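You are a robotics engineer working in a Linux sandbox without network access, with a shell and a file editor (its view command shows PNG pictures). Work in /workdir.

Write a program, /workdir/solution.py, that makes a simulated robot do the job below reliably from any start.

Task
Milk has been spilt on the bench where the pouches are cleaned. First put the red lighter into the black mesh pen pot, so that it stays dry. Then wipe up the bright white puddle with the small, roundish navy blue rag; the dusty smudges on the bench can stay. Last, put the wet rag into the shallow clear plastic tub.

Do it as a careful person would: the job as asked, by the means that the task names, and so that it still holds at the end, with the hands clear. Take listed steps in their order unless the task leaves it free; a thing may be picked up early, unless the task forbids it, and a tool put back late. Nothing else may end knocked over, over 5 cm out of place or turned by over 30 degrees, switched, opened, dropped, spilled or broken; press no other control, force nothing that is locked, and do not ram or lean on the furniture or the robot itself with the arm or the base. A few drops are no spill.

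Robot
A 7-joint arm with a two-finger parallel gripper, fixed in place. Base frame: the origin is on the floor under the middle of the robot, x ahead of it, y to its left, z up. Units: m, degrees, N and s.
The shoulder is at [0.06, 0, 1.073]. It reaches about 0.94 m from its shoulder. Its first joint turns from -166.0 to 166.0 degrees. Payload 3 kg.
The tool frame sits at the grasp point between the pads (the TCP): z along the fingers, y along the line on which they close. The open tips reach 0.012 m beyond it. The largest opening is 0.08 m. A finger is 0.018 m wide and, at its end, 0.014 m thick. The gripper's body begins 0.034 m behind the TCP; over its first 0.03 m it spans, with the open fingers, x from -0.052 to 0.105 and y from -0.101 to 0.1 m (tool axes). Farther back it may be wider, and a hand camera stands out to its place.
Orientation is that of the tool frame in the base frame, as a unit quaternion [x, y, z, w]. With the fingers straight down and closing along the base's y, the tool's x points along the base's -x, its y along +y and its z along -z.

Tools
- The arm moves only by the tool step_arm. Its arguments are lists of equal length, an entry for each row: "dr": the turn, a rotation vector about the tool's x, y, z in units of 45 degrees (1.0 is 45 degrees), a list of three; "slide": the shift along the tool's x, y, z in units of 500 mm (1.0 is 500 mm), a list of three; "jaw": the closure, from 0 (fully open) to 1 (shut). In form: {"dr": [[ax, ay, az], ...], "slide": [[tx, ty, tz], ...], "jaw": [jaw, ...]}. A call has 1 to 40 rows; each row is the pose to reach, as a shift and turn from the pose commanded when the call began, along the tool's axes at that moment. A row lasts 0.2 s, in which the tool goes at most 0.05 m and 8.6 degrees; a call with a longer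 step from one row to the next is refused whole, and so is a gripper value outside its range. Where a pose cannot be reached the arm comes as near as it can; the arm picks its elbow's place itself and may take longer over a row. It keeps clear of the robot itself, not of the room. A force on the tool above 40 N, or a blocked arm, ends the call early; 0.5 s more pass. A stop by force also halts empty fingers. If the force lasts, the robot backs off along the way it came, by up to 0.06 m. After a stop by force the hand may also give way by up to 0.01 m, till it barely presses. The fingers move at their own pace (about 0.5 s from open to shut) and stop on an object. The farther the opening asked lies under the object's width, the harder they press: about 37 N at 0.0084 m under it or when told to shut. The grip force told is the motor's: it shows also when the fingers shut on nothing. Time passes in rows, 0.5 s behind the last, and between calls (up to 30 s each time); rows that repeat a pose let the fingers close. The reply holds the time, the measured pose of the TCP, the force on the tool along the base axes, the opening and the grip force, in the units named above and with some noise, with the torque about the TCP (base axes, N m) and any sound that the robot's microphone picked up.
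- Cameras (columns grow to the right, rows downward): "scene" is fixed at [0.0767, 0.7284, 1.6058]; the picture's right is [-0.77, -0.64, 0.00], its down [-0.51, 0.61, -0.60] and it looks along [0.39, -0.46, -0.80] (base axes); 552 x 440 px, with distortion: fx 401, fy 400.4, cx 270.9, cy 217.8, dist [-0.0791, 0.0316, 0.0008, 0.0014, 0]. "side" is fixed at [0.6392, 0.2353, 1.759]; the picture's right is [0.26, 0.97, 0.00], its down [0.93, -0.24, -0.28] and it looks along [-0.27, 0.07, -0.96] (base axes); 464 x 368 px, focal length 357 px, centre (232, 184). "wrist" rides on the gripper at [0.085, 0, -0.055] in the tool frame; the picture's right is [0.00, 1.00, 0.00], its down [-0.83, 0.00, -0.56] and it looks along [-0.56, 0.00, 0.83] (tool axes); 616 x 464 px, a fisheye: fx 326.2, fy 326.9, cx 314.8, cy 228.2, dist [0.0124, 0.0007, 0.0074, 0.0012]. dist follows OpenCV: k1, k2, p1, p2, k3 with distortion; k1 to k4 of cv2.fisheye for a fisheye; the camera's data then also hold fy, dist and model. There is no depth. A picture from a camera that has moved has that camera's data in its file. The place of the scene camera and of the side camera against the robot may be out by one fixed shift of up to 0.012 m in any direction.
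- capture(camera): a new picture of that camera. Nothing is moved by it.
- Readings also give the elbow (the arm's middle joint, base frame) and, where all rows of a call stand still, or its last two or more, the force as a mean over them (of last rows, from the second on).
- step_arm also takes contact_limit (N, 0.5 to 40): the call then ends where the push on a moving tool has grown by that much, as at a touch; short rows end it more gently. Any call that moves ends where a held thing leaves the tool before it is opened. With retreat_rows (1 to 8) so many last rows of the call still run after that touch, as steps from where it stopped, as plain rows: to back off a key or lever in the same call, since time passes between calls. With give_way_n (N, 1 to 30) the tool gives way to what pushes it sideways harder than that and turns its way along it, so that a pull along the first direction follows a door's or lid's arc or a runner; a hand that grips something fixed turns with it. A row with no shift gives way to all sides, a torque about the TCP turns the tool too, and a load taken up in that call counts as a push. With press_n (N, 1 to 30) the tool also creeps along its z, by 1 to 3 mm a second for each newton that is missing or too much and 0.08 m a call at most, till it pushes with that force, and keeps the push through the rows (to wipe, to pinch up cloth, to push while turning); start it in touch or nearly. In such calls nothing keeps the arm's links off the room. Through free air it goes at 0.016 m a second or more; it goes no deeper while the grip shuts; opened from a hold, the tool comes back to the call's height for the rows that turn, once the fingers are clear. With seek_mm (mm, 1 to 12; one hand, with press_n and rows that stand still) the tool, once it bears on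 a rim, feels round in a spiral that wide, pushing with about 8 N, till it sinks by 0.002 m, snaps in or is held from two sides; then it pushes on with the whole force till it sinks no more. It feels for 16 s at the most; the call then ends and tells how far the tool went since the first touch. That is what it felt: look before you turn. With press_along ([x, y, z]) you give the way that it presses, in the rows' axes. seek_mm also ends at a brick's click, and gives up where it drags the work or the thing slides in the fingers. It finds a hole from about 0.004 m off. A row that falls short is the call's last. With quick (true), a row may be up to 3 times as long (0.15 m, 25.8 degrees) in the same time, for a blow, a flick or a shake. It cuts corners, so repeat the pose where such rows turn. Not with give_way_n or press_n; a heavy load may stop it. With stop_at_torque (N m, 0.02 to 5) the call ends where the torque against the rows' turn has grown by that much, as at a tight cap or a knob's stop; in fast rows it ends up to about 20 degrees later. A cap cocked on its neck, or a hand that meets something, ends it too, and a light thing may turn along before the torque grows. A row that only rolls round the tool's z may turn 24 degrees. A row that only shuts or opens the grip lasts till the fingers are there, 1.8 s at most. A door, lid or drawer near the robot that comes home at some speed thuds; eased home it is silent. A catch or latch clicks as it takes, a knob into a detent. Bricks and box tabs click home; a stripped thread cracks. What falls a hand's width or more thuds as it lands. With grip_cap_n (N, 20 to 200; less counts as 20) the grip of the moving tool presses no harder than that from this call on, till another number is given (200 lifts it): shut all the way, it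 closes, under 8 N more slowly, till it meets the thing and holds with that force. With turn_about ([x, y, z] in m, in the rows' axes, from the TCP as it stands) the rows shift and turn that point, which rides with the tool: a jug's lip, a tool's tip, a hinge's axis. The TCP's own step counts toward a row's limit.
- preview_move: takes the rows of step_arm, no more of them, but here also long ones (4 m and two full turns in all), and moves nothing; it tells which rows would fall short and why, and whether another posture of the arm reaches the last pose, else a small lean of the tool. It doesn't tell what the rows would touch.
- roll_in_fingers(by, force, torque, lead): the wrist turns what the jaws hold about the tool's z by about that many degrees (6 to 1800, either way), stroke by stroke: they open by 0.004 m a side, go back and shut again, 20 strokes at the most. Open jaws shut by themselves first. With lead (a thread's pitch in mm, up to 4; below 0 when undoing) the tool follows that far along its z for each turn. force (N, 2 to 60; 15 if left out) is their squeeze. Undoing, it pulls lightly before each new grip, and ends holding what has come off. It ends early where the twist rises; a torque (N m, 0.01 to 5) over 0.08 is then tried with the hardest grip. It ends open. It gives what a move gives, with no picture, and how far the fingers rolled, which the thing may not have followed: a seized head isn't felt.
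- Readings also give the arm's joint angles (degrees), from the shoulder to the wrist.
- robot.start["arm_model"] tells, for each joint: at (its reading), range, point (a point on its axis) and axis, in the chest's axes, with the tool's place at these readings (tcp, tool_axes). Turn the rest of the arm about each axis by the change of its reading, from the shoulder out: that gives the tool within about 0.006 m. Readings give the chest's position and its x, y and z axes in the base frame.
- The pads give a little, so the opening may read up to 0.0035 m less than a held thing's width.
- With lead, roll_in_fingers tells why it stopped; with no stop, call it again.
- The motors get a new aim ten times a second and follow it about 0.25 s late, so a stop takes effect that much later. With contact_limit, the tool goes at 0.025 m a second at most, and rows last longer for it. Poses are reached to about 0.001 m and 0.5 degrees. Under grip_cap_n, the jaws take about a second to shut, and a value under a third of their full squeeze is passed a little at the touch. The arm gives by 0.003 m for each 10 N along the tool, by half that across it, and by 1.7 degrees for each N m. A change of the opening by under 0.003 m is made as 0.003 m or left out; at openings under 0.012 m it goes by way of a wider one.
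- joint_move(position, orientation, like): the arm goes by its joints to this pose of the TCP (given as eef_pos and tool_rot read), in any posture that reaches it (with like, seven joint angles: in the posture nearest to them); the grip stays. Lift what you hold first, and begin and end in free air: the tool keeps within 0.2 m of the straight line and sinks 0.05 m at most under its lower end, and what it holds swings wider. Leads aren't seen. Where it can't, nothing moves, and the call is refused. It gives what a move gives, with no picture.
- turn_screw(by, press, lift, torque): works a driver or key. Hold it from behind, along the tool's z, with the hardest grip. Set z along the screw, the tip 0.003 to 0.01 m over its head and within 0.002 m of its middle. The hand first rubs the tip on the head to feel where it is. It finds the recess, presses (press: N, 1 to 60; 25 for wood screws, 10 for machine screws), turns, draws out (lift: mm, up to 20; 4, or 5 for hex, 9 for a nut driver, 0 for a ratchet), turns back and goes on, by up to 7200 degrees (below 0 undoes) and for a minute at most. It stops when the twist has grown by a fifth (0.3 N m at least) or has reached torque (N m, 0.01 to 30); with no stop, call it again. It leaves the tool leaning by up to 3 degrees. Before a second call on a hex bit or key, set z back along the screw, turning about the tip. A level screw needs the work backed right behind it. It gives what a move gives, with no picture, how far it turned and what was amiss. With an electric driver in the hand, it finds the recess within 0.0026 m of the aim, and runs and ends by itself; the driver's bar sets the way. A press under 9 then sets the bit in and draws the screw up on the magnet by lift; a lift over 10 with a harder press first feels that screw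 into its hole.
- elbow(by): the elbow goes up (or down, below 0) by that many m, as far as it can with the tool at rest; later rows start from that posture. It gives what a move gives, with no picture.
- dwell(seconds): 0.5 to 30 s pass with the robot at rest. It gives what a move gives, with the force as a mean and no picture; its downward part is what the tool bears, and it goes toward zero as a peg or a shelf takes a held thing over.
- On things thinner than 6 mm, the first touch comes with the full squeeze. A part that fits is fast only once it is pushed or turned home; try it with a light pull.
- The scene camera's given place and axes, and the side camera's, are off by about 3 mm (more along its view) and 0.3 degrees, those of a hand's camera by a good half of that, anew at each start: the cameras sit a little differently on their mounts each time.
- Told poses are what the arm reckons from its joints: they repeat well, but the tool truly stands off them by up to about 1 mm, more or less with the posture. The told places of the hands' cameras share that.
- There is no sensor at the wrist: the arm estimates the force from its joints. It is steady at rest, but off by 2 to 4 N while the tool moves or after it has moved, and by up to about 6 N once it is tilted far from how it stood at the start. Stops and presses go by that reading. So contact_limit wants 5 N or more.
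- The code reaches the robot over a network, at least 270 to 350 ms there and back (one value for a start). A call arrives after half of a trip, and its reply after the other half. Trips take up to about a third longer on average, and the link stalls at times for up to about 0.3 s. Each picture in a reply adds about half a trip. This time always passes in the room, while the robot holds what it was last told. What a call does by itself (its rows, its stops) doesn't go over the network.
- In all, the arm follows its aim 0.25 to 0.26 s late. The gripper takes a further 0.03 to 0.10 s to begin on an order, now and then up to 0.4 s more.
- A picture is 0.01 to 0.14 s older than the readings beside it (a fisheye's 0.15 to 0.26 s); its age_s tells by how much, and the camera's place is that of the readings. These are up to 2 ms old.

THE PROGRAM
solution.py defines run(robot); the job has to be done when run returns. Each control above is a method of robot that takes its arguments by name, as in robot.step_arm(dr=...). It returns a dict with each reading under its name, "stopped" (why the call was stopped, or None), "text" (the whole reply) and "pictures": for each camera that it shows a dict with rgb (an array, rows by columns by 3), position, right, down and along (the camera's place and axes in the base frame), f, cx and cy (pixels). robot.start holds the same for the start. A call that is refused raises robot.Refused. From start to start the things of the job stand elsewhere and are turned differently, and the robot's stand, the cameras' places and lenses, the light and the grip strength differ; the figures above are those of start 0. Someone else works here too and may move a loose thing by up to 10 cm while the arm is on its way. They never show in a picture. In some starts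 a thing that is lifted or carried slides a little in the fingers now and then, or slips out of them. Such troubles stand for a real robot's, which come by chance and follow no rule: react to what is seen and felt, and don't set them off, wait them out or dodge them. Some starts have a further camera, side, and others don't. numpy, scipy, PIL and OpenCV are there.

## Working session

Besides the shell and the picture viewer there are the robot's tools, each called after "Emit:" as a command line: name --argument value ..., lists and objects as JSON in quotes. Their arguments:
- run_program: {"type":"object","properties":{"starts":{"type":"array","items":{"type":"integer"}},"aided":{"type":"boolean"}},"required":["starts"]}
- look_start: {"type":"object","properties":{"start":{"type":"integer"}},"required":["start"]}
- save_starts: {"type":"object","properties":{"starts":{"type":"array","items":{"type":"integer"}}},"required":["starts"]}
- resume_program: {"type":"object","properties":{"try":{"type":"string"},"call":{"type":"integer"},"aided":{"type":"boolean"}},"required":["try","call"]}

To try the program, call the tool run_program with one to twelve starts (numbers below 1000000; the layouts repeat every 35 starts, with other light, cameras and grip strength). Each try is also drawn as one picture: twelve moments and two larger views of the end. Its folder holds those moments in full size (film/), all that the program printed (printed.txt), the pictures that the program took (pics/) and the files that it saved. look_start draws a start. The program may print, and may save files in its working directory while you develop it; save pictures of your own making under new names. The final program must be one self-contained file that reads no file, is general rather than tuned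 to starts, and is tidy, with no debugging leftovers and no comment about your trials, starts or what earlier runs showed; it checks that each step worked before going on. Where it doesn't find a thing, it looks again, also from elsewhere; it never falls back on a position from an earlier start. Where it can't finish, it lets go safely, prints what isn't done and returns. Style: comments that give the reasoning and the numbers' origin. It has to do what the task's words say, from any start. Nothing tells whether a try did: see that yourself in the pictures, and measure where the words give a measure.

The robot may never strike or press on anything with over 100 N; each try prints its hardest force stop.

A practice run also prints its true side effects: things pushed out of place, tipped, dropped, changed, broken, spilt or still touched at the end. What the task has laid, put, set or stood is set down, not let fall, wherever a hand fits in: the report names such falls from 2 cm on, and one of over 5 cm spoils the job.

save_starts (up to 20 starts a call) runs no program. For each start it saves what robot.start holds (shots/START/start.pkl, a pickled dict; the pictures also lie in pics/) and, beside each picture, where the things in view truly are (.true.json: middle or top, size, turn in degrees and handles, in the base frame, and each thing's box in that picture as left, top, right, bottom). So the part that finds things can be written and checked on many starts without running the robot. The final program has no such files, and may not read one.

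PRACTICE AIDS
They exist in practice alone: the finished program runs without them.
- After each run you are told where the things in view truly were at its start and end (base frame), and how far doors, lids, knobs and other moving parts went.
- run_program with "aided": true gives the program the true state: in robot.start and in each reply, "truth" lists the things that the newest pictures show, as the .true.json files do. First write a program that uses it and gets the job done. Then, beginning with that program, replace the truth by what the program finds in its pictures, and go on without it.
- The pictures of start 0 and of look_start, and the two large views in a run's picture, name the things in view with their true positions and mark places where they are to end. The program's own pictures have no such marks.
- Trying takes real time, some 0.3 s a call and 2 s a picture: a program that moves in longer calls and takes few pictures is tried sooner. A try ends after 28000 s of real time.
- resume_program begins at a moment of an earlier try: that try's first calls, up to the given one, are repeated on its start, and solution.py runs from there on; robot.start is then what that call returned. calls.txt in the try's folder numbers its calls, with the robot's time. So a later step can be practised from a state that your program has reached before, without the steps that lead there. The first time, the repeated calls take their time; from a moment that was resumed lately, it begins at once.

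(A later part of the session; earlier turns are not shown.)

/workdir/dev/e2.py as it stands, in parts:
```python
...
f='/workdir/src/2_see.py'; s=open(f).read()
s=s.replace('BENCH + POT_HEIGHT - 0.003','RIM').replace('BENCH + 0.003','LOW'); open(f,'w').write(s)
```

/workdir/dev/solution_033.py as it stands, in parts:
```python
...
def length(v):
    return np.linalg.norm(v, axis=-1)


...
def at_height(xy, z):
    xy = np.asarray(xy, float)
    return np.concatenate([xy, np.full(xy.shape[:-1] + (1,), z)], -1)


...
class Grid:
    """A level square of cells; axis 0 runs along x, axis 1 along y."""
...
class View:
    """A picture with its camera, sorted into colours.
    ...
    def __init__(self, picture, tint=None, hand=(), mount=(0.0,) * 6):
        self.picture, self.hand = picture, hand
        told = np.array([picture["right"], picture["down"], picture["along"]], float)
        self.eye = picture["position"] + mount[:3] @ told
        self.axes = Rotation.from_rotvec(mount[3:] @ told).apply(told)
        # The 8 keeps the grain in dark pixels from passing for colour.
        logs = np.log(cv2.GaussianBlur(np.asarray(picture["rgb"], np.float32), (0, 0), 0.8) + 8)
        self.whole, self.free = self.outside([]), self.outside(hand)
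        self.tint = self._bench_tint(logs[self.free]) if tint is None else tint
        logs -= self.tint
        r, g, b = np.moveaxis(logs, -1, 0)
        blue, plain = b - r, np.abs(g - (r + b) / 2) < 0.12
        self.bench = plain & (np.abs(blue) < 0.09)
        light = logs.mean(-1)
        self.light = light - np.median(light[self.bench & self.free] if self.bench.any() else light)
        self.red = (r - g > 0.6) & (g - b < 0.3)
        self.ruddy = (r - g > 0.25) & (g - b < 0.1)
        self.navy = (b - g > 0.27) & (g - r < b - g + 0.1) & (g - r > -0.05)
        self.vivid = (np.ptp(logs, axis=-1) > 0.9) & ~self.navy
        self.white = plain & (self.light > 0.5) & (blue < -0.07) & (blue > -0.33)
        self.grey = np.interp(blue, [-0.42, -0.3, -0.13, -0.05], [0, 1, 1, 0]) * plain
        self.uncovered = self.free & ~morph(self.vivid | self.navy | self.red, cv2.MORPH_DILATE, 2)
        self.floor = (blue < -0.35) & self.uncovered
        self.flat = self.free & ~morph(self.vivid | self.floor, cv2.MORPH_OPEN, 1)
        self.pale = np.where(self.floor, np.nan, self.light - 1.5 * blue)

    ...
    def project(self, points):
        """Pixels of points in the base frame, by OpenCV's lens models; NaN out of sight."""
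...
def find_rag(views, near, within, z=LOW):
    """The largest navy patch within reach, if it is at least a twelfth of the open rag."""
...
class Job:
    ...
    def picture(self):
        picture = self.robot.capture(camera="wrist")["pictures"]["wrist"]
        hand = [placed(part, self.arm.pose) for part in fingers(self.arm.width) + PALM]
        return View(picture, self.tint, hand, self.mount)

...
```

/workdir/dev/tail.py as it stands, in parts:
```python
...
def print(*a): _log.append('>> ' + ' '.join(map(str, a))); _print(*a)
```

Emit:
run_program --starts '[32,33,34,61,63,65,66,142,145,147,148,153]'

```text
start 32: the program ran to its end; ended at 185 s after 68 calls; force stops 0; side effects: none; picture: runs/033_start32/film.png
truly, at the start (base frame, m): gas lighter middle [0.42, 0.542, 0.766], turned -57.0 degrees; pen pot middle [0.407, 0.426, 0.809], turned -137.0 degrees; navy wiping rag middle [0.595, 0.543, 0.761], its own corners [[0.531, 0.506, 0.761], [0.574, 0.468, 0.761], [0.673, 0.532, 0.761], [0.594, 0.618, 0.761]], 100% lying open; clear plastic tub middle [0.715, 0.262, 0.782], turned 169.0 degrees
truly, at the end (base frame, m): gas lighter middle [0.406, 0.427, 0.795], turned 86.0 degrees; pen pot middle [0.407, 0.427, 0.809], turned -137.0 degrees; navy wiping rag middle [0.719, 0.258, 0.772], its own corners [[0.654, 0.271, 0.765], [0.677, 0.256, 0.765], [0.773, 0.24, 0.784], [0.755, 0.257, 0.765]], 43% lying open; clear plastic tub middle [0.715, 0.262, 0.782], turned 169.0 degrees; wooden toggle middle [0.813, 0.106, 0.762], turned -45.0 degrees; deep teal pouch middle [0.789, 0.481, 0.87]; slim red pouch middle [0.884, 0.399, 0.818]; small toothbrush for seams middle [0.798, 0.064, 0.764], turned -45.0 degrees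; slim red pouch middle [0.884, 0.399, 0.779]; shallow teal pouch middle [0.826, 0.555, 0.82]; tailor's chalk middle [0.535, 0.465, 0.763], turned 35.0 degrees; slim red pouch middle [0.816, 0.584, 0.778]; lighter key middle [0.411, 0.399, 0.771], slid to -0.0 (shut 0.0, open 0.005)
truly, parts that move: lighter key slides from 0 (shut) to 5 (open) mm: -0 at the start, -0 to -0 on the way, -0 at the end
The lighter is in the pot, the milk is wiped up and the rag is in the tub.

start 33: the program ran to its end; ended at 201 s after 78 calls; force stops 0; side effects: none; picture: runs/033_start33/film.png
truly, at the start (base frame, m): gas lighter middle [0.419, 0.591, 0.766], turned -7.0 degrees; pen pot middle [0.493, 0.337, 0.809], turned -49.0 degrees; navy wiping rag middle [0.56, 0.578, 0.761], its own corners [[0.496, 0.542, 0.761], [0.539, 0.504, 0.761], [0.638, 0.567, 0.761], [0.559, 0.654, 0.761]], 100% lying open; clear plastic tub middle [0.664, 0.237, 0.782], turned 21.0 degrees; small toothbrush for seams middle [0.763, 0.1, 0.764], turned -45.0 degrees; wooden toggle middle [0.778, 0.141, 0.762], turned -45.0 degrees
truly, at the end (base frame, m): gas lighter middle [0.493, 0.346, 0.802], turned 86.0 degrees; pen pot middle [0.493, 0.337, 0.809], turned -49.0 degrees; navy wiping rag middle [0.656, 0.248, 0.777], its own corners [[0.599, 0.234, 0.804], [0.623, 0.211, 0.765], [0.722, 0.256, 0.779], [0.684, 0.242, 0.765]], 38% lying open; clear plastic tub middle [0.664, 0.237, 0.782], turned 21.0 degrees; wooden toggle middle [0.778, 0.141, 0.762], turned -45.0 degrees; small toothbrush for seams middle [0.763, 0.1, 0.764], turned -45.0 degrees; slim red pouch middle [0.848, 0.435, 0.818]; deep teal pouch middle [0.753, 0.517, 0.87]; lighter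 key middle [0.498, 0.328, 0.771], slid to -0.0 (shut 0.0, open 0.005); slim red pouch middle [0.848, 0.435, 0.779]; tape roll on its spool middle [1.034, 0.076, 0.842], turned 172.0 degrees; tailor's chalk middle [0.5, 0.5, 0.763], turned 35.0 degrees; shallow teal pouch middle [0.791, 0.591, 0.82]; tape dispenser middle [1.057, 0.062, 0.805], turned -45.0 degrees
truly, parts that move: lighter key slides from 0 (shut) to 5 (open) mm: -0 at the start, -0 to -0 on the way, -0 at the end; spray trigger turns from 0 (shut) to 20 (open) degrees: -0 at the start, -0 to -0 on the way, -0 at the end
the rag is not in the fingers; trying again
The lighter is in the pot, the milk is wiped up and the rag is in the tub.

start 34: the program ran to its end; ended at 146 s after 55 calls; force stops 0; side effects: none; picture: runs/033_start34/film.png
truly, at the start (base frame, m): gas lighter middle [0.277, 0.546, 0.766], turned 72.0 degrees; pen pot middle [0.574, 0.257, 0.809], turned 126.0 degrees; navy wiping rag middle [0.525, 0.614, 0.761], its own corners [[0.46, 0.577, 0.761], [0.504, 0.539, 0.761], [0.603, 0.602, 0.761], [0.524, 0.689, 0.761]], 100% lying open; clear plastic tub middle [0.536, 0.406, 0.782], turned 125.0 degrees
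truly, at the end (base frame, m): gas lighter middle [0.577, 0.267, 0.802], turned 83.0 degrees; pen pot middle [0.574, 0.258, 0.809], turned 126.0 degrees; navy wiping rag middle [0.534, 0.395, 0.778], its own corners [[0.563, 0.347, 0.808], [0.57, 0.374, 0.765], [0.504, 0.458, 0.766], [0.548, 0.417, 0.765]], 43% lying open; clear plastic tub middle [0.536, 0.406, 0.782], turned 125.0 degrees; tailor's chalk middle [0.464, 0.535, 0.763], turned 35.0 degrees; deep teal pouch middle [0.718, 0.552, 0.87]; lighter key middle [0.581, 0.249, 0.771], slid to -0.0 (shut 0.0, open 0.005); slim red pouch middle [0.813, 0.47, 0.818]; shallow teal pouch middle [0.755, 0.626, 0.82]; slim red pouch middle [0.813, 0.47, 0.779]; slim red pouch middle [0.745, 0.655, 0.778]; black-lined red pouch middle [0.38, 0.794, 0.828]; wooden toggle middle [0.742, 0.177, 0.762], turned -45.0 degrees; narrow teal pouch middle [0.707, 0.788, 0.81]; small toothbrush for seams middle [0.728, 0.135, 0.764], turned -45.0 degrees
truly, parts that move: lighter key slides from 0 (shut) to 5 (open) mm: -0 at the start, -0 to -0 on the way, -0 at the end; spray trigger turns from 0 (shut) to 20 (open) degrees: -0 at the start, -0 to -0 on the way, -0 at the end
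The lighter is in the pot, the milk is wiped up and the rag is in the tub.

start 61: the program ran to its end; ended at 181 s after 68 calls; force stops 0; side effects: none; picture: runs/033_start61/film.png
truly, at the start (base frame, m): gas lighter middle [0.362, 0.458, 0.766], turned -72.0 degrees; pen pot middle [0.589, 0.245, 0.809], turned 122.0 degrees; navy wiping rag middle [0.595, 0.543, 0.761], its own corners [[0.531, 0.506, 0.761], [0.574, 0.468, 0.761], [0.673, 0.532, 0.761], [0.594, 0.618, 0.761]], 100% lying open; clear plastic tub middle [0.75, 0.273, 0.782], turned 177.0 degrees
truly, at the end (base frame, m): gas lighter middle [0.593, 0.254, 0.802], turned 75.0 degrees; pen pot middle [0.589, 0.245, 0.809], turned 122.0 degrees; navy wiping rag middle [0.749, 0.272, 0.776], its own corners [[0.712, 0.241, 0.796], [0.768, 0.238, 0.796], [0.812, 0.289, 0.791], [0.735, 0.28, 0.765]], 47% lying open; clear plastic tub middle [0.75, 0.273, 0.782], turned 177.0 degrees; wooden toggle middle [0.813, 0.106, 0.762], turned -45.0 degrees; slim red pouch middle [0.884, 0.399, 0.818]; deep teal pouch middle [0.789, 0.481, 0.87]; small toothbrush for seams middle [0.798, 0.064, 0.764], turned -45.0 degrees; slim red pouch middle [0.884, 0.399, 0.779]; shallow teal pouch middle [0.826, 0.555, 0.82]; tailor's chalk middle [0.535, 0.465, 0.763], turned 35.0 degrees; slim red pouch middle [0.816, 0.584, 0.778]; tape dispenser middle [1.092, 0.026, 0.805], turned -45.0 degrees
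truly, parts that move: lighter key slides from 0 (shut) to 5 (open) mm: -0 at the start, -0 to -0 on the way, -0 at the end; spray trigger turns from 0 (shut) to 20 (open) degrees: -0 at the start, -0 to -0 on the way, -0 at the end
The lighter is in the pot, the milk is wiped up and the rag is in the tub.

start 63: the program ran to its end; ended at 225 s after 93 calls; force stops 0; side effects: none; picture: runs/033_start63/film.png
truly, at the start (base frame, m): gas lighter middle [0.326, 0.54, 0.766], turned -106.0 degrees; pen pot middle [0.368, 0.436, 0.809], turned -76.0 degrees; navy wiping rag middle [0.489, 0.578, 0.761], its own corners [[0.425, 0.542, 0.761], [0.468, 0.504, 0.761], [0.567, 0.567, 0.761], [0.488, 0.654, 0.761]], 100% lying open; clear plastic tub middle [0.572, 0.361, 0.782], turned 73.0 degrees; tailor's chalk middle [0.429, 0.5, 0.763], turned 35.0 degrees; lighter key middle [0.33, 0.576, 0.766], slid to -0.0 (shut 0.0, open 0.005); deep teal pouch middle [0.683, 0.517, 0.87]; black-lined red pouch middle [0.344, 0.759, 0.828]
truly, at the end (base frame, m): gas lighter middle [0.36, 0.444, 0.804], turned 153.0 degrees; pen pot middle [0.368, 0.436, 0.809], turned -76.0 degrees; navy wiping rag middle [0.578, 0.356, 0.774], its own corners [[0.573, 0.297, 0.77], [0.563, 0.33, 0.765], [0.603, 0.416, 0.786], [0.567, 0.367, 0.766]], 39% lying open; clear plastic tub middle [0.572, 0.361, 0.782], turned 73.0 degrees; deep teal pouch middle [0.683, 0.517, 0.87]; tailor's chalk middle [0.429, 0.5, 0.763], turned 35.0 degrees; slim red pouch middle [0.778, 0.435, 0.818]; shallow teal pouch middle [0.72, 0.591, 0.82]; slim red pouch middle [0.778, 0.435, 0.779]; slim red pouch middle [0.71, 0.62, 0.778]; wooden toggle middle [0.707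, 0.141, 0.762], turned -45.0 degrees; small toothbrush for seams middle [0.692, 0.1, 0.764], turned -45.0 degrees; narrow teal pouch middle [0.672, 0.753, 0.81]
truly, parts that move: lighter key slides from 0 (shut) to 5 (open) mm: -0 at the start, -0 to -0 on the way, -0 at the end; spray trigger turns from 0 (shut) to 20 (open) degrees: -0 at the start, -0 to -0 on the way, -0 at the end
the lighter is not to be seen where it was; trying again
The lighter is in the pot, the milk is wiped up and the rag is in the tub.

start 65: the program ran to its end; ended at 162 s after 57 calls; force stops 0; side effects: none; picture: runs/033_start65/film.png
truly, at the start (base frame, m): gas lighter middle [0.355, 0.557, 0.766], turned -135.0 degrees; pen pot middle [0.459, 0.429, 0.809], turned 83.0 degrees; navy wiping rag middle [0.524, 0.614, 0.761], its own corners [[0.46, 0.577, 0.761], [0.503, 0.539, 0.761], [0.603, 0.603, 0.761], [0.523, 0.689, 0.761]], 100% lying open; clear plastic tub middle [0.632, 0.311, 0.782], turned 0.0 degrees
truly, at the end (base frame, m): gas lighter middle [0.458, 0.421, 0.801], turned -118.0 degrees; pen pot middle [0.458, 0.429, 0.809], turned 83.0 degrees; navy wiping rag middle [0.63, 0.318, 0.774], its own corners [[0.571, 0.316, 0.765], [0.595, 0.306, 0.766], [0.693, 0.295, 0.769], [0.645, 0.304, 0.765]], 34% lying open; clear plastic tub middle [0.632, 0.311, 0.782], turned 0.0 degrees; wooden toggle middle [0.742, 0.177, 0.762], turned -45.0 degrees; deep teal pouch middle [0.718, 0.552, 0.87]; slim red pouch middle [0.813, 0.47, 0.818]; small toothbrush for seams middle [0.728, 0.135, 0.764], turned -45.0 degrees; slim red pouch middle [0.813, 0.47, 0.779]; shallow teal pouch middle [0.755, 0.626, 0.82]; tailor's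 chalk middle [0.464, 0.535, 0.763], turned 35.0 degrees; slim red pouch middle [0.745, 0.655, 0.778]
truly, parts that move: lighter key slides from 0 (shut) to 5 (open) mm: -0 at the start, -0 to -0 on the way, -0 at the end; spray trigger turns from 0 (shut) to 20 (open) degrees: -0 at the start, -0 to -0 on the way, -0 at the end
The lighter is in the pot, the milk is wiped up and the rag is in the tub.

start 66: the program ran to its end; ended at 188 s after 72 calls; force stops 0; side effects: none; picture: runs/033_start66/film.png
truly, at the start (base frame, m): gas lighter middle [0.408, 0.601, 0.766], turned -98.0 degrees; pen pot middle [0.457, 0.494, 0.809], turned -135.0 degrees; navy wiping rag middle [0.56, 0.649, 0.761], its own corners [[0.495, 0.613, 0.761], [0.539, 0.575, 0.761], [0.638, 0.638, 0.761], [0.559, 0.725, 0.761]], 100% lying open; clear plastic tub middle [0.591, 0.331, 0.782], turned 139.0 degrees
truly, at the end (base frame, m): gas lighter middle [0.448, 0.5, 0.802], turned 152.0 degrees; pen pot middle [0.457, 0.495, 0.809], turned -135.0 degrees; navy wiping rag middle [0.592, 0.327, 0.775], its own corners [[0.616, 0.267, 0.785], [0.639, 0.314, 0.799], [0.56, 0.346, 0.765], [0.565, 0.339, 0.766]], 38% lying open; clear plastic tub middle [0.591, 0.331, 0.782], turned 139.0 degrees; lighter key middle [0.466, 0.497, 0.771], slid to -0.0 (shut 0.0, open 0.005); deep teal pouch middle [0.753, 0.588, 0.87]; tailor's chalk middle [0.5, 0.571, 0.763], turned 35.0 degrees; wooden toggle middle [0.778, 0.212, 0.762], turned -45.0 degrees; small toothbrush for seams middle [0.763, 0.171, 0.764], turned -45.0 degrees; slim red pouch middle [0.848, 0.506, 0.818]; slim red pouch middle [0.848, 0.506, 0.779]; shallow teal pouch middle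 [0.79, 0.662, 0.82]
truly, parts that move: lighter key slides from 0 (shut) to 5 (open) mm: -0 at the start, -0 to -0 on the way, -0 at the end; spray trigger turns from 0 (shut) to 20 (open) degrees: -0 at the start, -0 to -0 on the way, -0 at the end
the tub is not to be seen where it was; trying again
The lighter is in the pot, the milk is wiped up and the rag is in the tub.

start 142: the program ran to its end; ended at 180 s after 68 calls; force stops 0; side effects: none; picture: runs/033_start142/film.png
truly, at the start (base frame, m): gas lighter middle [0.383, 0.593, 0.766], turned -74.0 degrees; pen pot middle [0.482, 0.453, 0.809], turned 149.0 degrees; navy wiping rag middle [0.595, 0.614, 0.761], its own corners [[0.531, 0.577, 0.761], [0.574, 0.539, 0.761], [0.673, 0.602, 0.761], [0.594, 0.689, 0.761]], 100% lying open; clear plastic tub middle [0.725, 0.306, 0.782], turned -70.0 degrees
truly, at the end (base frame, m): gas lighter middle [0.484, 0.453, 0.804], turned 145.0 degrees; pen pot middle [0.482, 0.453, 0.809], turned 149.0 degrees; navy wiping rag middle [0.718, 0.3, 0.776], its own corners [[0.734, 0.244, 0.796], [0.761, 0.255, 0.785], [0.719, 0.345, 0.765], [0.698, 0.339, 0.765]], 37% lying open; clear plastic tub middle [0.725, 0.306, 0.782], turned -70.0 degrees; deep teal pouch middle [0.789, 0.552, 0.87]; slim red pouch middle [0.884, 0.47, 0.818]; wooden toggle middle [0.813, 0.177, 0.762], turned -45.0 degrees; slim red pouch middle [0.884, 0.47, 0.779]; small toothbrush for seams middle [0.798, 0.135, 0.764], turned -45.0 degrees; tailor's chalk middle [0.535, 0.535, 0.763], turned 35.0 degrees; shallow teal pouch middle [0.826, 0.626, 0.82]; slim red pouch middle [0.816, 0.655, 0.778]
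truly, parts that move: lighter key slides from 0 (shut) to 5 (open) mm: -0 at the start, -0 to -0 on the way, -0 at the end; spray trigger turns from 0 (shut) to 20 (open) degrees: -0 at the start, -0 to -0 on the way, -0 at the end
The lighter is in the pot, the milk is wiped up and the rag is in the tub.

start 145: the program ran to its end; ended at 181 s after 67 calls; force stops 0; side effects: none; picture: runs/033_start145/film.png
truly, at the start (base frame, m): gas lighter middle [0.312, 0.661, 0.766], turned 162.0 degrees; pen pot middle [0.397, 0.402, 0.809], turned 46.0 degrees; navy wiping rag middle [0.489, 0.578, 0.761], its own corners [[0.425, 0.542, 0.761], [0.468, 0.504, 0.761], [0.567, 0.567, 0.761], [0.488, 0.654, 0.761]], 100% lying open; clear plastic tub middle [0.607, 0.276, 0.782], turned 101.0 degrees
truly, at the end (base frame, m): gas lighter middle [0.388, 0.403, 0.802], turned 155.0 degrees; pen pot middle [0.397, 0.402, 0.809], turned 46.0 degrees; navy wiping rag middle [0.601, 0.277, 0.775], its own corners [[0.631, 0.218, 0.768], [0.62, 0.245, 0.767], [0.607, 0.338, 0.791], [0.606, 0.299, 0.765]], 50% lying open; clear plastic tub middle [0.607, 0.276, 0.782], turned 101.0 degrees; deep teal pouch middle [0.683, 0.517, 0.87]; slim red pouch middle [0.778, 0.435, 0.818]; slim red pouch middle [0.778, 0.435, 0.779]; wooden toggle middle [0.707, 0.141, 0.762], turned -45.0 degrees; small toothbrush for seams middle [0.692, 0.1, 0.764], turned -45.0 degrees; tailor's chalk middle [0.429, 0.5, 0.763], turned 35.0 degrees; shallow teal pouch middle [0.72, 0.591, 0.82]; slim red pouch middle [0.71, 0.62, 0.778]
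truly, parts that move: lighter key slides from 0 (shut) to 5 (open) mm: -0 at the start, -0 to -0 on the way, -0 at the end; spray trigger turns from 0 (shut) to 20 (open) degrees: -0 at the start, -0 to -0 on the way, -0 at the end
The lighter is in the pot, the milk is wiped up and the rag is in the tub.

start 147: the program ran to its end; ended at 160 s after 56 calls; force stops 0; side effects: none; picture: runs/033_start147/film.png
truly, at the start (base frame, m): gas lighter middle [0.506, 0.568, 0.766], turned -16.0 degrees; pen pot middle [0.689, 0.305, 0.809], turned 138.0 degrees; navy wiping rag middle [0.631, 0.578, 0.761], its own corners [[0.566, 0.542, 0.761], [0.61, 0.504, 0.761], [0.709, 0.567, 0.761], [0.63, 0.654, 0.761]], 100% lying open; clear plastic tub middle [0.762, 0.207, 0.782], turned 46.0 degrees; lighter key middle [0.469, 0.572, 0.766], slid to -0.0 (shut 0.0, open 0.005)
truly, at the end (base frame, m): gas lighter middle [0.69, 0.305, 0.794], turned 125.0 degrees; pen pot middle [0.689, 0.305, 0.809], turned 137.0 degrees; navy wiping rag middle [0.755, 0.206, 0.78], its own corners [[0.745, 0.144, 0.779], [0.775, 0.173, 0.802], [0.772, 0.259, 0.774], [0.752, 0.246, 0.78]], 33% lying open; clear plastic tub middle [0.762, 0.207, 0.782], turned 46.0 degrees; wooden toggle middle [0.849, 0.141, 0.762], turned -45.0 degrees; small toothbrush for seams middle [0.834, 0.1, 0.764], turned -45.0 degrees; deep teal pouch middle [0.824, 0.517, 0.87]; slim red pouch middle [0.919, 0.435, 0.818]; slim red pouch middle [0.919, 0.435, 0.779]; tailor's chalk middle [0.571, 0.5, 0.763], turned 35.0 degrees; shallow teal pouch middle [0.861, 0.591, 0.82]; tape roll on its spool middle [1.105, 0.076, 0.842], turned 172.0 degrees; slim red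 pouch middle [0.851, 0.62, 0.778]
truly, parts that move: lighter key slides from 0 (shut) to 5 (open) mm: -0 at the start, -0 to -0 on the way, -0 at the end; spray trigger turns from 0 (shut) to 20 (open) degrees: -0 at the start, -0 to -0 on the way, -0 at the end
The lighter is in the pot, the milk is wiped up and the rag is in the tub.

start 148: the program ran to its end; ended at 158 s after 56 calls; force stops 0; side effects: none; picture: runs/033_start148/film.png
truly, at the start (base frame, m): gas lighter middle [0.357, 0.576, 0.766], turned -126.0 degrees; pen pot middle [0.588, 0.242, 0.809], turned -67.0 degrees; navy wiping rag middle [0.56, 0.579, 0.761], its own corners [[0.495, 0.542, 0.761], [0.539, 0.504, 0.761], [0.638, 0.567, 0.761], [0.559, 0.654, 0.761]], 100% lying open; clear plastic tub middle [0.752, 0.282, 0.782], turned 48.0 degrees
truly, at the end (base frame, m): gas lighter middle [0.588, 0.242, 0.795], turned -172.0 degrees; pen pot middle [0.588, 0.242, 0.809], turned -68.0 degrees; navy wiping rag middle [0.747, 0.284, 0.777], its own corners [[0.696, 0.251, 0.772], [0.744, 0.255, 0.765], [0.803, 0.319, 0.783], [0.756, 0.291, 0.765]], 41% lying open; clear plastic tub middle [0.752, 0.282, 0.782], turned 48.0 degrees; wooden toggle middle [0.778, 0.142, 0.762], turned -45.0 degrees; small toothbrush for seams middle [0.763, 0.1, 0.764], turned -45.0 degrees; slim red pouch middle [0.848, 0.435, 0.818]; deep teal pouch middle [0.753, 0.517, 0.87]; slim red pouch middle [0.848, 0.435, 0.779]; shallow teal pouch middle [0.79, 0.591, 0.82]; tape dispenser middle [1.057, 0.062, 0.805], turned -45.0 degrees; slim red pouch middle [0.78, 0.62, 0.778]; tailor's chalk middle [0.5, 0.5, 0.763], turned 35.0 degrees
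truly, parts that move: spray trigger turns from 0 (shut) to 20 (open) degrees: -0 at the start, -0 to -0 on the way, -0 at the end; lighter key slides from 0 (shut) to 5 (open) mm: -0 at the start, -0 to -0 on the way, -0 at the end
The lighter is in the pot, the milk is wiped up and the rag is in the tub.

start 153: the program ran to its end; ended at 175 s after 66 calls; force stops 0; side effects: none; picture: runs/033_start153/film.png
truly, at the start (base frame, m): gas lighter middle [0.278, 0.588, 0.766], turned 42.0 degrees; pen pot middle [0.576, 0.377, 0.809], turned 123.0 degrees; navy wiping rag middle [0.525, 0.614, 0.761], its own corners [[0.46, 0.577, 0.761], [0.504, 0.539, 0.761], [0.603, 0.602, 0.761], [0.524, 0.689, 0.761]], 100% lying open; clear plastic tub middle [0.797, 0.24, 0.782], turned -53.0 degrees
truly, at the end (base frame, m): gas lighter middle [0.577, 0.377, 0.795], turned 83.0 degrees; pen pot middle [0.576, 0.377, 0.809], turned 123.0 degrees; navy wiping rag middle [0.794, 0.236, 0.775], its own corners [[0.847, 0.201, 0.765], [0.826, 0.224, 0.765], [0.779, 0.303, 0.794], [0.79, 0.246, 0.765]], 49% lying open; clear plastic tub middle [0.797, 0.24, 0.782], turned -53.0 degrees; wooden toggle middle [0.742, 0.177, 0.762], turned -45.0 degrees; slim red pouch middle [0.813, 0.47, 0.818]; small toothbrush for seams middle [0.728, 0.135, 0.764], turned -45.0 degrees; slim red pouch middle [0.813, 0.47, 0.779]; deep teal pouch middle [0.718, 0.552, 0.87]; tape roll on its spool middle [0.998, 0.112, 0.842], turned 172.0 degrees; tape dispenser middle [1.022, 0.097, 0.805], turned -45.0 degrees; teal plastic cup middle [1.027, 0.06, 0.831], turned -45.0 degrees; shallow teal pouch middle [0.755, 0.626, 0.82]; yellow-lined red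 pouch middle [1.104, 0.414, 0.772]; slim red pouch middle [0.745, 0.655, 0.778]
truly, parts that move: spray trigger turns from 0 (shut) to 20 (open) degrees: -0 at the start, -0 to -0 on the way, -0 at the end; lighter key slides from 0 (shut) to 5 (open) mm: -0 at the start, -0 to -0 on the way, -0 at the end
the lighter is not to be seen where it was; trying again
The lighter is in the pot, the milk is wiped up and the rag is in the tub.
```

```bash
cd /workdir/dev; ls ../runs/033_start32/pics | head -40 | tr '\n' ' '; cat > verify.py <<'EOF'
import sys,glob,json,importlib.util,numpy as np,cv2
sp=importlib.util.spec_from_file_location('S','/workdir/dev/solution_033.py'); S=importlib.util.module_from_spec(sp); sp.loader.exec_module(S)
def load(f):
    d=json.load(open(f[:-4]+'.json')); d['rgb']=cv2.imread(f)[...,::-1].copy(); d['position']=np.array(d['position']); return S.View(d)
def plan(v,c,half,z,n=190):
    g=S.Grid(c,half,2*half/n); uv=np.nan_to_num(v.project(S.at_height(g.xy,z)),nan=-9).astype(np.float32)
    return cv2.remap(v.picture['rgb'],uv[...,0],uv[...,1],cv2.INTER_LINEAR)
tiles=[]
for d in sorted(glob.glob(f'/workdir/runs/{sys.argv[1]}_*'),key=lambda s:int(s.split('start')[1])):
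    V=[load(f) for f in sorted(glob.glob(d+'/pics/*wrist.png'))]
    V=[v for v in V if v.eye[1]>.1 or v.eye[2]<1.17]
    rag=S.find_rag(V[:7],np.array([.55,.58]),.2); p=rag.xy+[-.278,.056]
    before=min(V[:7],key=lambda v:S.length(v.eye[:2]-p))
    after=[v for v in V[7:] if S.length(v.eye[:2]-p)<.2][-1]
    r=S.find_rag([V[-1]],V[-1].eye[:2],.2,S.BENCH+.02)
    t=np.hstack([plan(before,p,.11,S.BENCH),plan(after,p,.11,S.BENCH),plan(V[-1],r.xy,.11,S.BENCH+.03)])
    cv2.putText(t,d.split('start')[1],(3,16),0,.55,(255,255,0),2); tiles.append(np.pad(t,((2,2),(4,4),(0,0))))
while len(tiles)%3: tiles.append(tiles[0]*0)
cv2.imwrite('/workdir/dev/verify.png',np.vstack([np.hstack(tiles[i:i+3]) for i in range(0,len(tiles),3)])[...,::-1])
EOF
python verify.py 033
```

```text
000_scene.json 000_scene.png 000_side.json 000_side.png 000_wrist.json 000_wrist.png 002_wrist.json 002_wrist.png 005_wrist.json 005_wrist.png 007_wrist.json 007_wrist.png 010_wrist.json 010_wrist.png 012_wrist.json 012_wrist.png 015_wrist.json 015_wrist.png 017_wrist.json 017_wrist.png 020_wrist.json 020_wrist.png 034_wrist.json 034_wrist.png 037_wrist.json 037_wrist.png 045_wrist.json 045_wrist.png 054_wrist.json 054_wrist.png 057_wrist.json 057_wrist.png 072_wrist.json 072_wrist.png 075_wrist.json 075_wrist.png 085_wrist.json 085_wrist.png 
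```

```bash
cd /workdir && md5sum solution.py dev/solution_033.py && wc -l solution.py && ls runs | tail -20 && python -c "
from PIL import Image
print(Image.open('dev/verify.png').size)" && cat dev/verify.py
```

```text
8ee09c8a1c591a9d73e079bfd89a0f7b  solution.py
8ee09c8a1c591a9d73e079bfd89a0f7b  dev/solution_033.py
1778 solution.py
032_start55
032_start56
032_start57
032_start58
032_start60
032_start94
032_start97
032_start99
033_start142
033_start145
033_start147
033_start148
033_start153
033_start32
033_start33
033_start34
033_start61
033_start63
033_start65
033_start66
(1743, 780)
import sys,glob,json,importlib.util,numpy as np,cv2
sp=importlib.util.spec_from_file_location('S','/workdir/dev/solution_033.py'); S=importlib.util.module_from_spec(sp); sp.loader.exec_module(S)
def load(f):
    d=json.load(open(f[:-4]+'.json')); d['rgb']=cv2.imread(f)[...,::-1].copy(); d['position']=np.array(d['position']); return S.View(d)
def plan(v,c,half,z,n=190):
    g=S.Grid(c,half,2*half/n); uv=np.nan_to_num(v.project(S.at_height(g.xy,z)),nan=-9).astype(np.float32)
    return cv2.remap(v.picture['rgb'],uv[...,0],uv[...,1],cv2.INTER_LINEAR)
tiles=[]
for d in sorted(glob.glob(f'/workdir/runs/{sys.argv[1]}_*'),key=lambda s:int(s.split('start')[1])):
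    V=[load(f) for f in sorted(glob.glob(d+'/pics/*wrist.png'))]
    V=[v for v in V if v.eye[1]>.1 or v.eye[2]<1.17]
    rag=S.find_rag(V[:7],np.array([.55,.58]),.2); p=rag.xy+[-.278,.056]
    before=min(V[:7],key=lambda v:S.length(v.eye[:2]-p))
    after=[v for v in V[7:] if S.length(v.eye[:2]-p)<.2][-1]
    r=S.find_rag([V[-1]],V[-1].eye[:2],.2,S.BENCH+.02)
    t=np.hstack([plan(before,p,.11,S.BENCH),plan(after,p,.11,S.BENCH),plan(V[-1],r.xy,.11,S.BENCH+.03)])
    cv2.putText(t,d.split('start')[1],(3,16),0,.55,(255,255,0),2); tiles.append(np.pad(t,((2,2),(4,4),(0,0))))
while len(tiles)%3: tiles.append(tiles[0]*0)
cv2.imwrite('/workdir/dev/verify.png',np.vstack([np.hstack(tiles[i:i+3]) for i in range(0,len(tiles),3)])[...,::-1])
```

View /workdir/dev/verify.png

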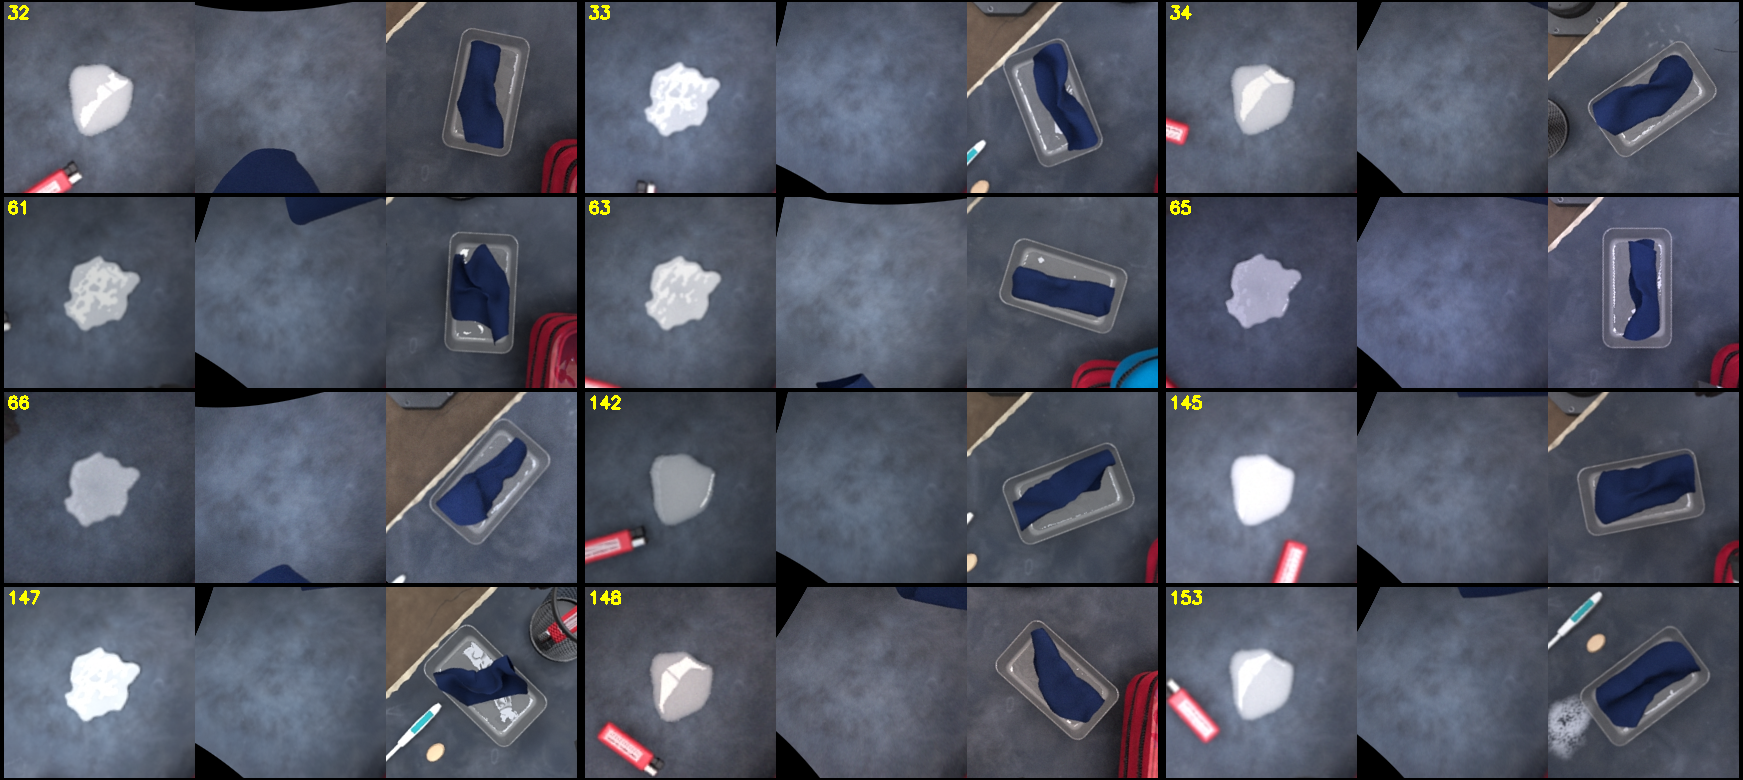

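```bash
cd /workdir && ls runs/033_start147 runs/033_start147/pics runs/033_start147/film && cat runs/033_start147/printed.txt && tail -40 runs/033_start147/calls.txt | cut -c1-220
```

```text
runs/033_start147:
calls.txt
film
film.png
pics
printed.txt
solution.py

runs/033_start147/film:
00_0s.png
01_14s.png
02_20s.png
03_53s.png
04_65s.png
05_81s.png
06_89s.png
07_101s.png
08_113s.png
09_140s.png
10_149s.png
11_160s.png

runs/033_start147/pics:
000_scene.json
000_scene.png
000_side.json
000_side.png
000_wrist.json
000_wrist.png
002_wrist.json
002_wrist.png
005_wrist.json
005_wrist.png
007_wrist.json
007_wrist.png
010_wrist.json
010_wrist.png
012_wrist.json
012_wrist.png
015_wrist.json
015_wrist.png
017_wrist.json
017_wrist.png
021_wrist.json
021_wrist.png
029_wrist.json
029_wrist.png
038_wrist.json
038_wrist.png
041_wrist.json
041_wrist.png
057_wrist.json
057_wrist.png
060_wrist.json
060_wrist.png
070_wrist.json
070_wrist.png
The lighter is in the pot, the milk is wiped up and the rag is in the tub.
17 49.6 s capture
18 51.2 s step_arm
19 53.1 s step_arm
20 54.8 s step_arm
21 56.3 s step_arm
22 64.8 s step_arm
23 65.2 s capture
24 71.5 s step_arm
25 73.2 s step_arm
26 74.5 s step_arm
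27 76.1 s step_arm
28 80.7 s step_arm
29 82.2 s step_arm
30 82.6 s capture
31 88.9 s step_arm
32 89.3 s capture
33 91.5 s step_arm
34 93.0 s step_arm
35 94.9 s step_arm
36 101.0 s step_arm
37 103.6 s step_arm
38 113.1 s step_arm
39 115.6 s step_arm
40 117.4 s step_arm
41 125.5 s step_arm
42 128.0 s step_arm
43 130.8 s step_arm
44 131.2 s capture
45 140.2 s step_arm
46 140.5 s capture
47 143.8 s step_arm
48 146.2 s step_arm
49 147.5 s step_arm
50 148.9 s step_arm
51 150.1 s step_arm
52 152.0 s step_arm
53 155.2 s step_arm
54 156.5 s step_arm
55 156.8 s capture
56 160.2 s step_arm
```

View /workdir/runs/033_start147/film.png

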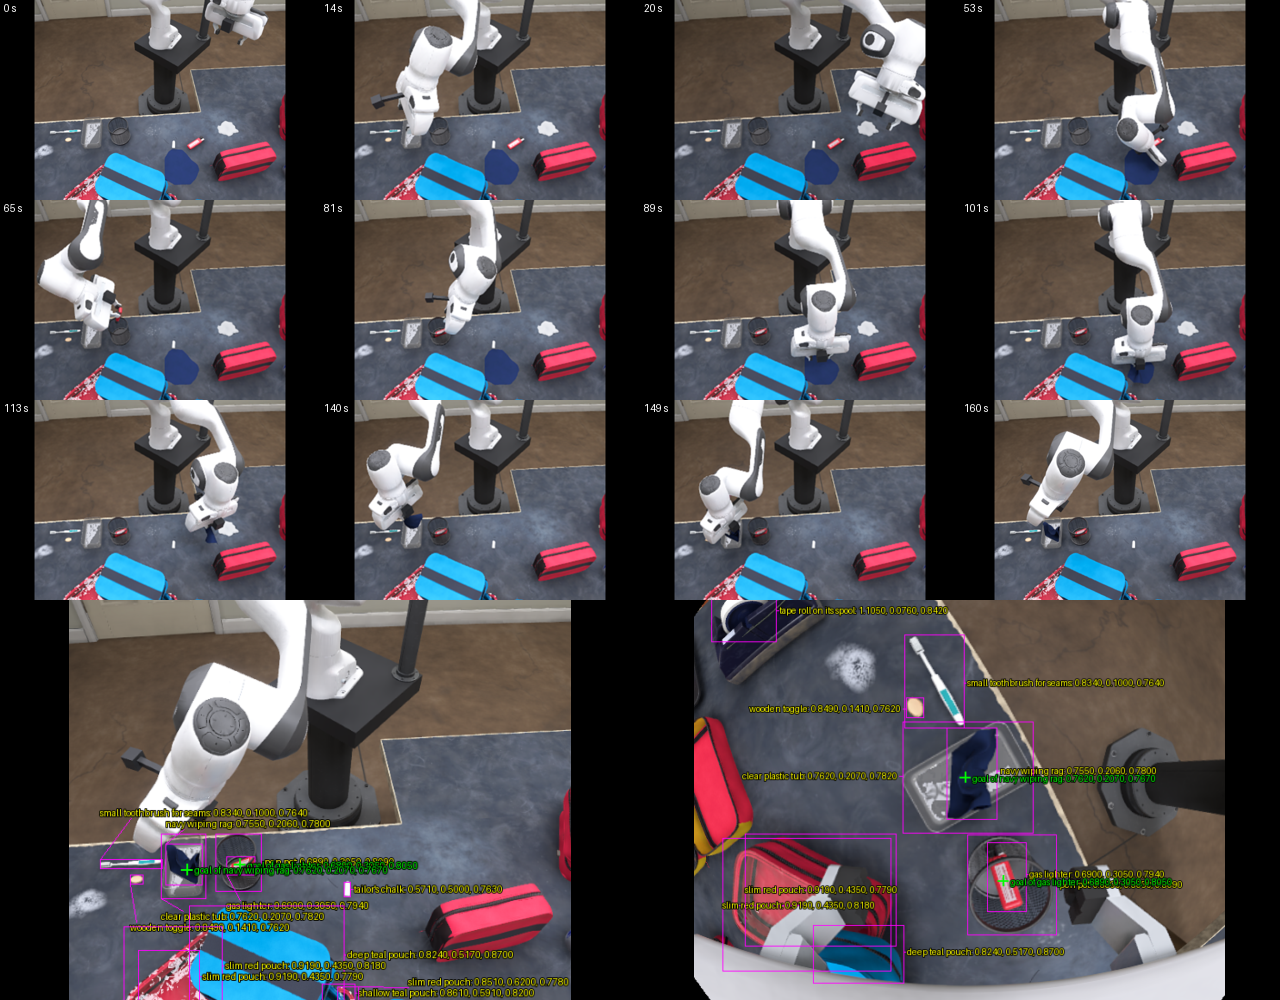

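```bash
cd /workdir && python - <<'E'
import cv2,numpy as np
a=cv2.imread('runs/033_start147/pics/070_wrist.png'); b=cv2.imread('runs/033_start147/film/11_160s.png'); c=cv2.imread('runs/033_start147/pics/060_wrist.png')
print(a.shape,b.shape)
h,w=b.shape[:2]
bb=b[int(h*.54):int(h*.78),int(w*.13):int(w*.40)]
bb=cv2.resize(bb,(800,600),interpolation=cv2.INTER_CUBIC)
aa=cv2.resize(a[100:370,130:490],(800,600),interpolation=cv2.INTER_CUBIC)
cv2.imwrite('dev/z147.png',np.hstack([aa,bb]))
E
for s in 33 63 153 66; do echo == $s; cat runs/033_start$s/printed.txt; ls runs/033_start$s/pics/*wrist.png | wc -l; done; grep -n "def " solution.py | sed -n 1,200p
```

```text
(464, 616, 3) (400, 640, 3)
== 33
the rag is not in the fingers; trying again
The lighter is in the pot, the milk is wiped up and the rag is in the tub.
19
== 63
the lighter is not to be seen where it was; trying again
The lighter is in the pot, the milk is wiped up and the rag is in the tub.
24
== 153
the lighter is not to be seen where it was; trying again
The lighter is in the pot, the milk is wiped up and the rag is in the tub.
19
== 66
the tub is not to be seen where it was; trying again
The lighter is in the pot, the milk is wiped up and the rag is in the tub.
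19
57:def heading(angle):
62:def bearing(p):
67:def wrap(angle, period=360):
71:def length(v):
75:def unit(v):
79:def within_reach(xy):
85:def at_height(xy, z):
90:def in_frame(xy, thing):
95:def box_distance(uv, half, corner=0.0):
101:def combinations(*values):
106:def disc(radius):
110:def morph(mask, operation, radius):
119:    def __init__(self, centre, half, cell):
124:    def index(self, xy):
127:    def read(self, values, xy):
131:    def blobs(self, mask, least_area):
137:    def patch(self, mask):
140:    def depth(self, mask):
144:    def mask(self, points):
150:    def gap(self, points):
167:    def __init__(self, picture, tint=None, hand=(), mount=(0.0,) * 6):
193:    def outside(self, parts):
204:    def _bench_tint(logs):
216:    def project(self, points):
236:    def sample(self, name, points, where="free"):
243:    def lay(self, name, grid, z, where="free"):
247:    def sway(self, xy):
254:def find_mount(views, centre):
283:def mean_seen(layers):
289:def mosaic(views, name, grid, z, where="free"):
294:def outline_field(view, grid, height):
311:def mean_under(layer, stencil):
319:def band(distance, low, high, cell):
324:def peak(grid, score):
333:def match_pot(views, grid):
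339:    def ring(layer, inner, outer):
348:def match_tub(views, grid, yaws):
375:def find_pot(views, near, within, least=0.4):
382:def rim_is_at(view, pot):
396:def find_tub(views, near, within):
405:def tub_is_at(view, tub):
411:def likeness_to_head(view, end):
417:    def light(along, across):
427:def lighters_in(view, grid):
449:def find_lighter(views, near, within):
454:    def merit(item):
462:def lighter_is_at(view, lighter):
475:def find_hold(view, pose, hold):
495:def find_rag(views, near, within, z=LOW):
507:def find_puddle(views, near, within, tub):
528:def milk_in(view, grid):
539:def find_bench(views, grid, inside):
548:def silhouette(view, lighter):
564:def carve_heights(views, grid, ground, lighter):
586:def axes_of(poses):
591:def make_poses(xy, z, yaw, pitch=0.0, roll=0.0):
595:def raised_to(pose, z):
599:def placed(points, poses):
604:def in_tool(points, poses):
609:def spaced(poses, step=0.025):
617:def box(*ranges):
622:def fingers(opening):
646:def tip_height(pitch):
651:def grip_height(pitch):
656:def hold_at(along, yaw, pitch):
661:def wrist_of(poses):
685:def strain(poses):
699:def shortfall(value, least, ample):
705:def cheapest(cost, what):
717:    def __init__(self, views, centre, pot, tub, lighter, puddle):
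738:    def to_pot(self, xy):
741:    def to_tub(self, xy):
744:    def distance(self, points, into=None):
758:    def clearance(self, poses, opening, load=(), into=None):
768:    def cost(self, poses, opening, load=(), into=None, base=0.0):
782:    def choose(self, what, poses, opening, base, load=(), into=None):
790:    def best_stroke(self, strokes, base, opening=0.0, into=None):
807:    def route(self, start, goal, opening, load=(), risk=None):
845:    def lifted(self, poses, opening, load):
881:def yaws_at(xy, step=15):
886:def camera_pose(room, angles, eye, target, load=()):
903:def tip_cost(room, rag, poses, opening):
910:def foot_grips(room, rag, xy, yaw, pitch):
922:def plan_foot_grip(room, rag, lighter):
929:def gap_round(room, spare, xy, yaw):
936:def tightest(gaps):
941:def plan_plain_grip(room, rag, lighter):
963:def pushes(lighter):
979:def drags(lighter):
994:def plan_nudge(room, rag, lighter):
1024:def plan_relay(room, rag, grip):
1043:def plan_pot_entry(room, start, hold):
1062:def plan_pot_carry(room, start, dislike, to_loose=np.inf):
1084:def plan_pinch(room, start, rag):
1101:def plan_wipe(room, start, milk):
1130:def plan_glance(room, start, xy, top, risk):
1143:def plan_put_aside(room, start, taken, risk):
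1153:def plan_tub_entry(room, start):
1188:    def __init__(self, robot):
1192:    def _note(self, reply):
1200:    def unfold(self, pose):
1210:    def follow(self, poses, step, **options):
1236:    def feel_down(self, pose):
1248:    def rise(self, z):
1252:    def stay(self, rows, **options):
1255:    def jaws(self, opening, rows=3, **options):
1271:    def __init__(self, robot):
1287:    def first_guess(self):
1298:    def picture(self):
1303:    def look_at(self, xy, top=BENCH):
1314:    def scan(self):
1333:    def survey(self):
1361:    def search(self, name, find, top=BENCH):
1377:    def missing(self, name, thing):
1381:    def expect(self, name, thing, seen):
1391:    def mind_pot(self, view):
1400:    def locate_pot(self):
1408:    def load(self):
1414:    def risk(self):
1428:    def check_hold(self):
1435:    def move(self, poses, step):
1445:    def travel(self, goal):
1452:    def release(self, opening, rows=3):
1457:    def set_down(self, pose):
1464:    def put_aside(self):
1468:    def attempt(self, step, tries):
1482:    def carry_pot(self, dislike, to_loose=np.inf):
1504:    def clear_pot(self, gap):
1518:    def put_pot_back(self):
1529:    def reach_lighter(self, pose, opening):
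1544:    def take_lighter(self, grip):
1551:    def nudge_lighter(self, nudge):
1563:    def fetch_lighter(self):
1589:    def come_over_pot(self):
1612:    def lower_into_pot(self):
1629:    def lighter_in_pot(self):
1642:    def stow_lighter(self):
1658:    def take_rag(self):
1681:    def milk_left(self):
1694:    def wipe(self):
1718:    def rag_in_tub(self):
1730:    def stow_rag(self):
1752:    def let_go(self):
1762:def run(robot):
```

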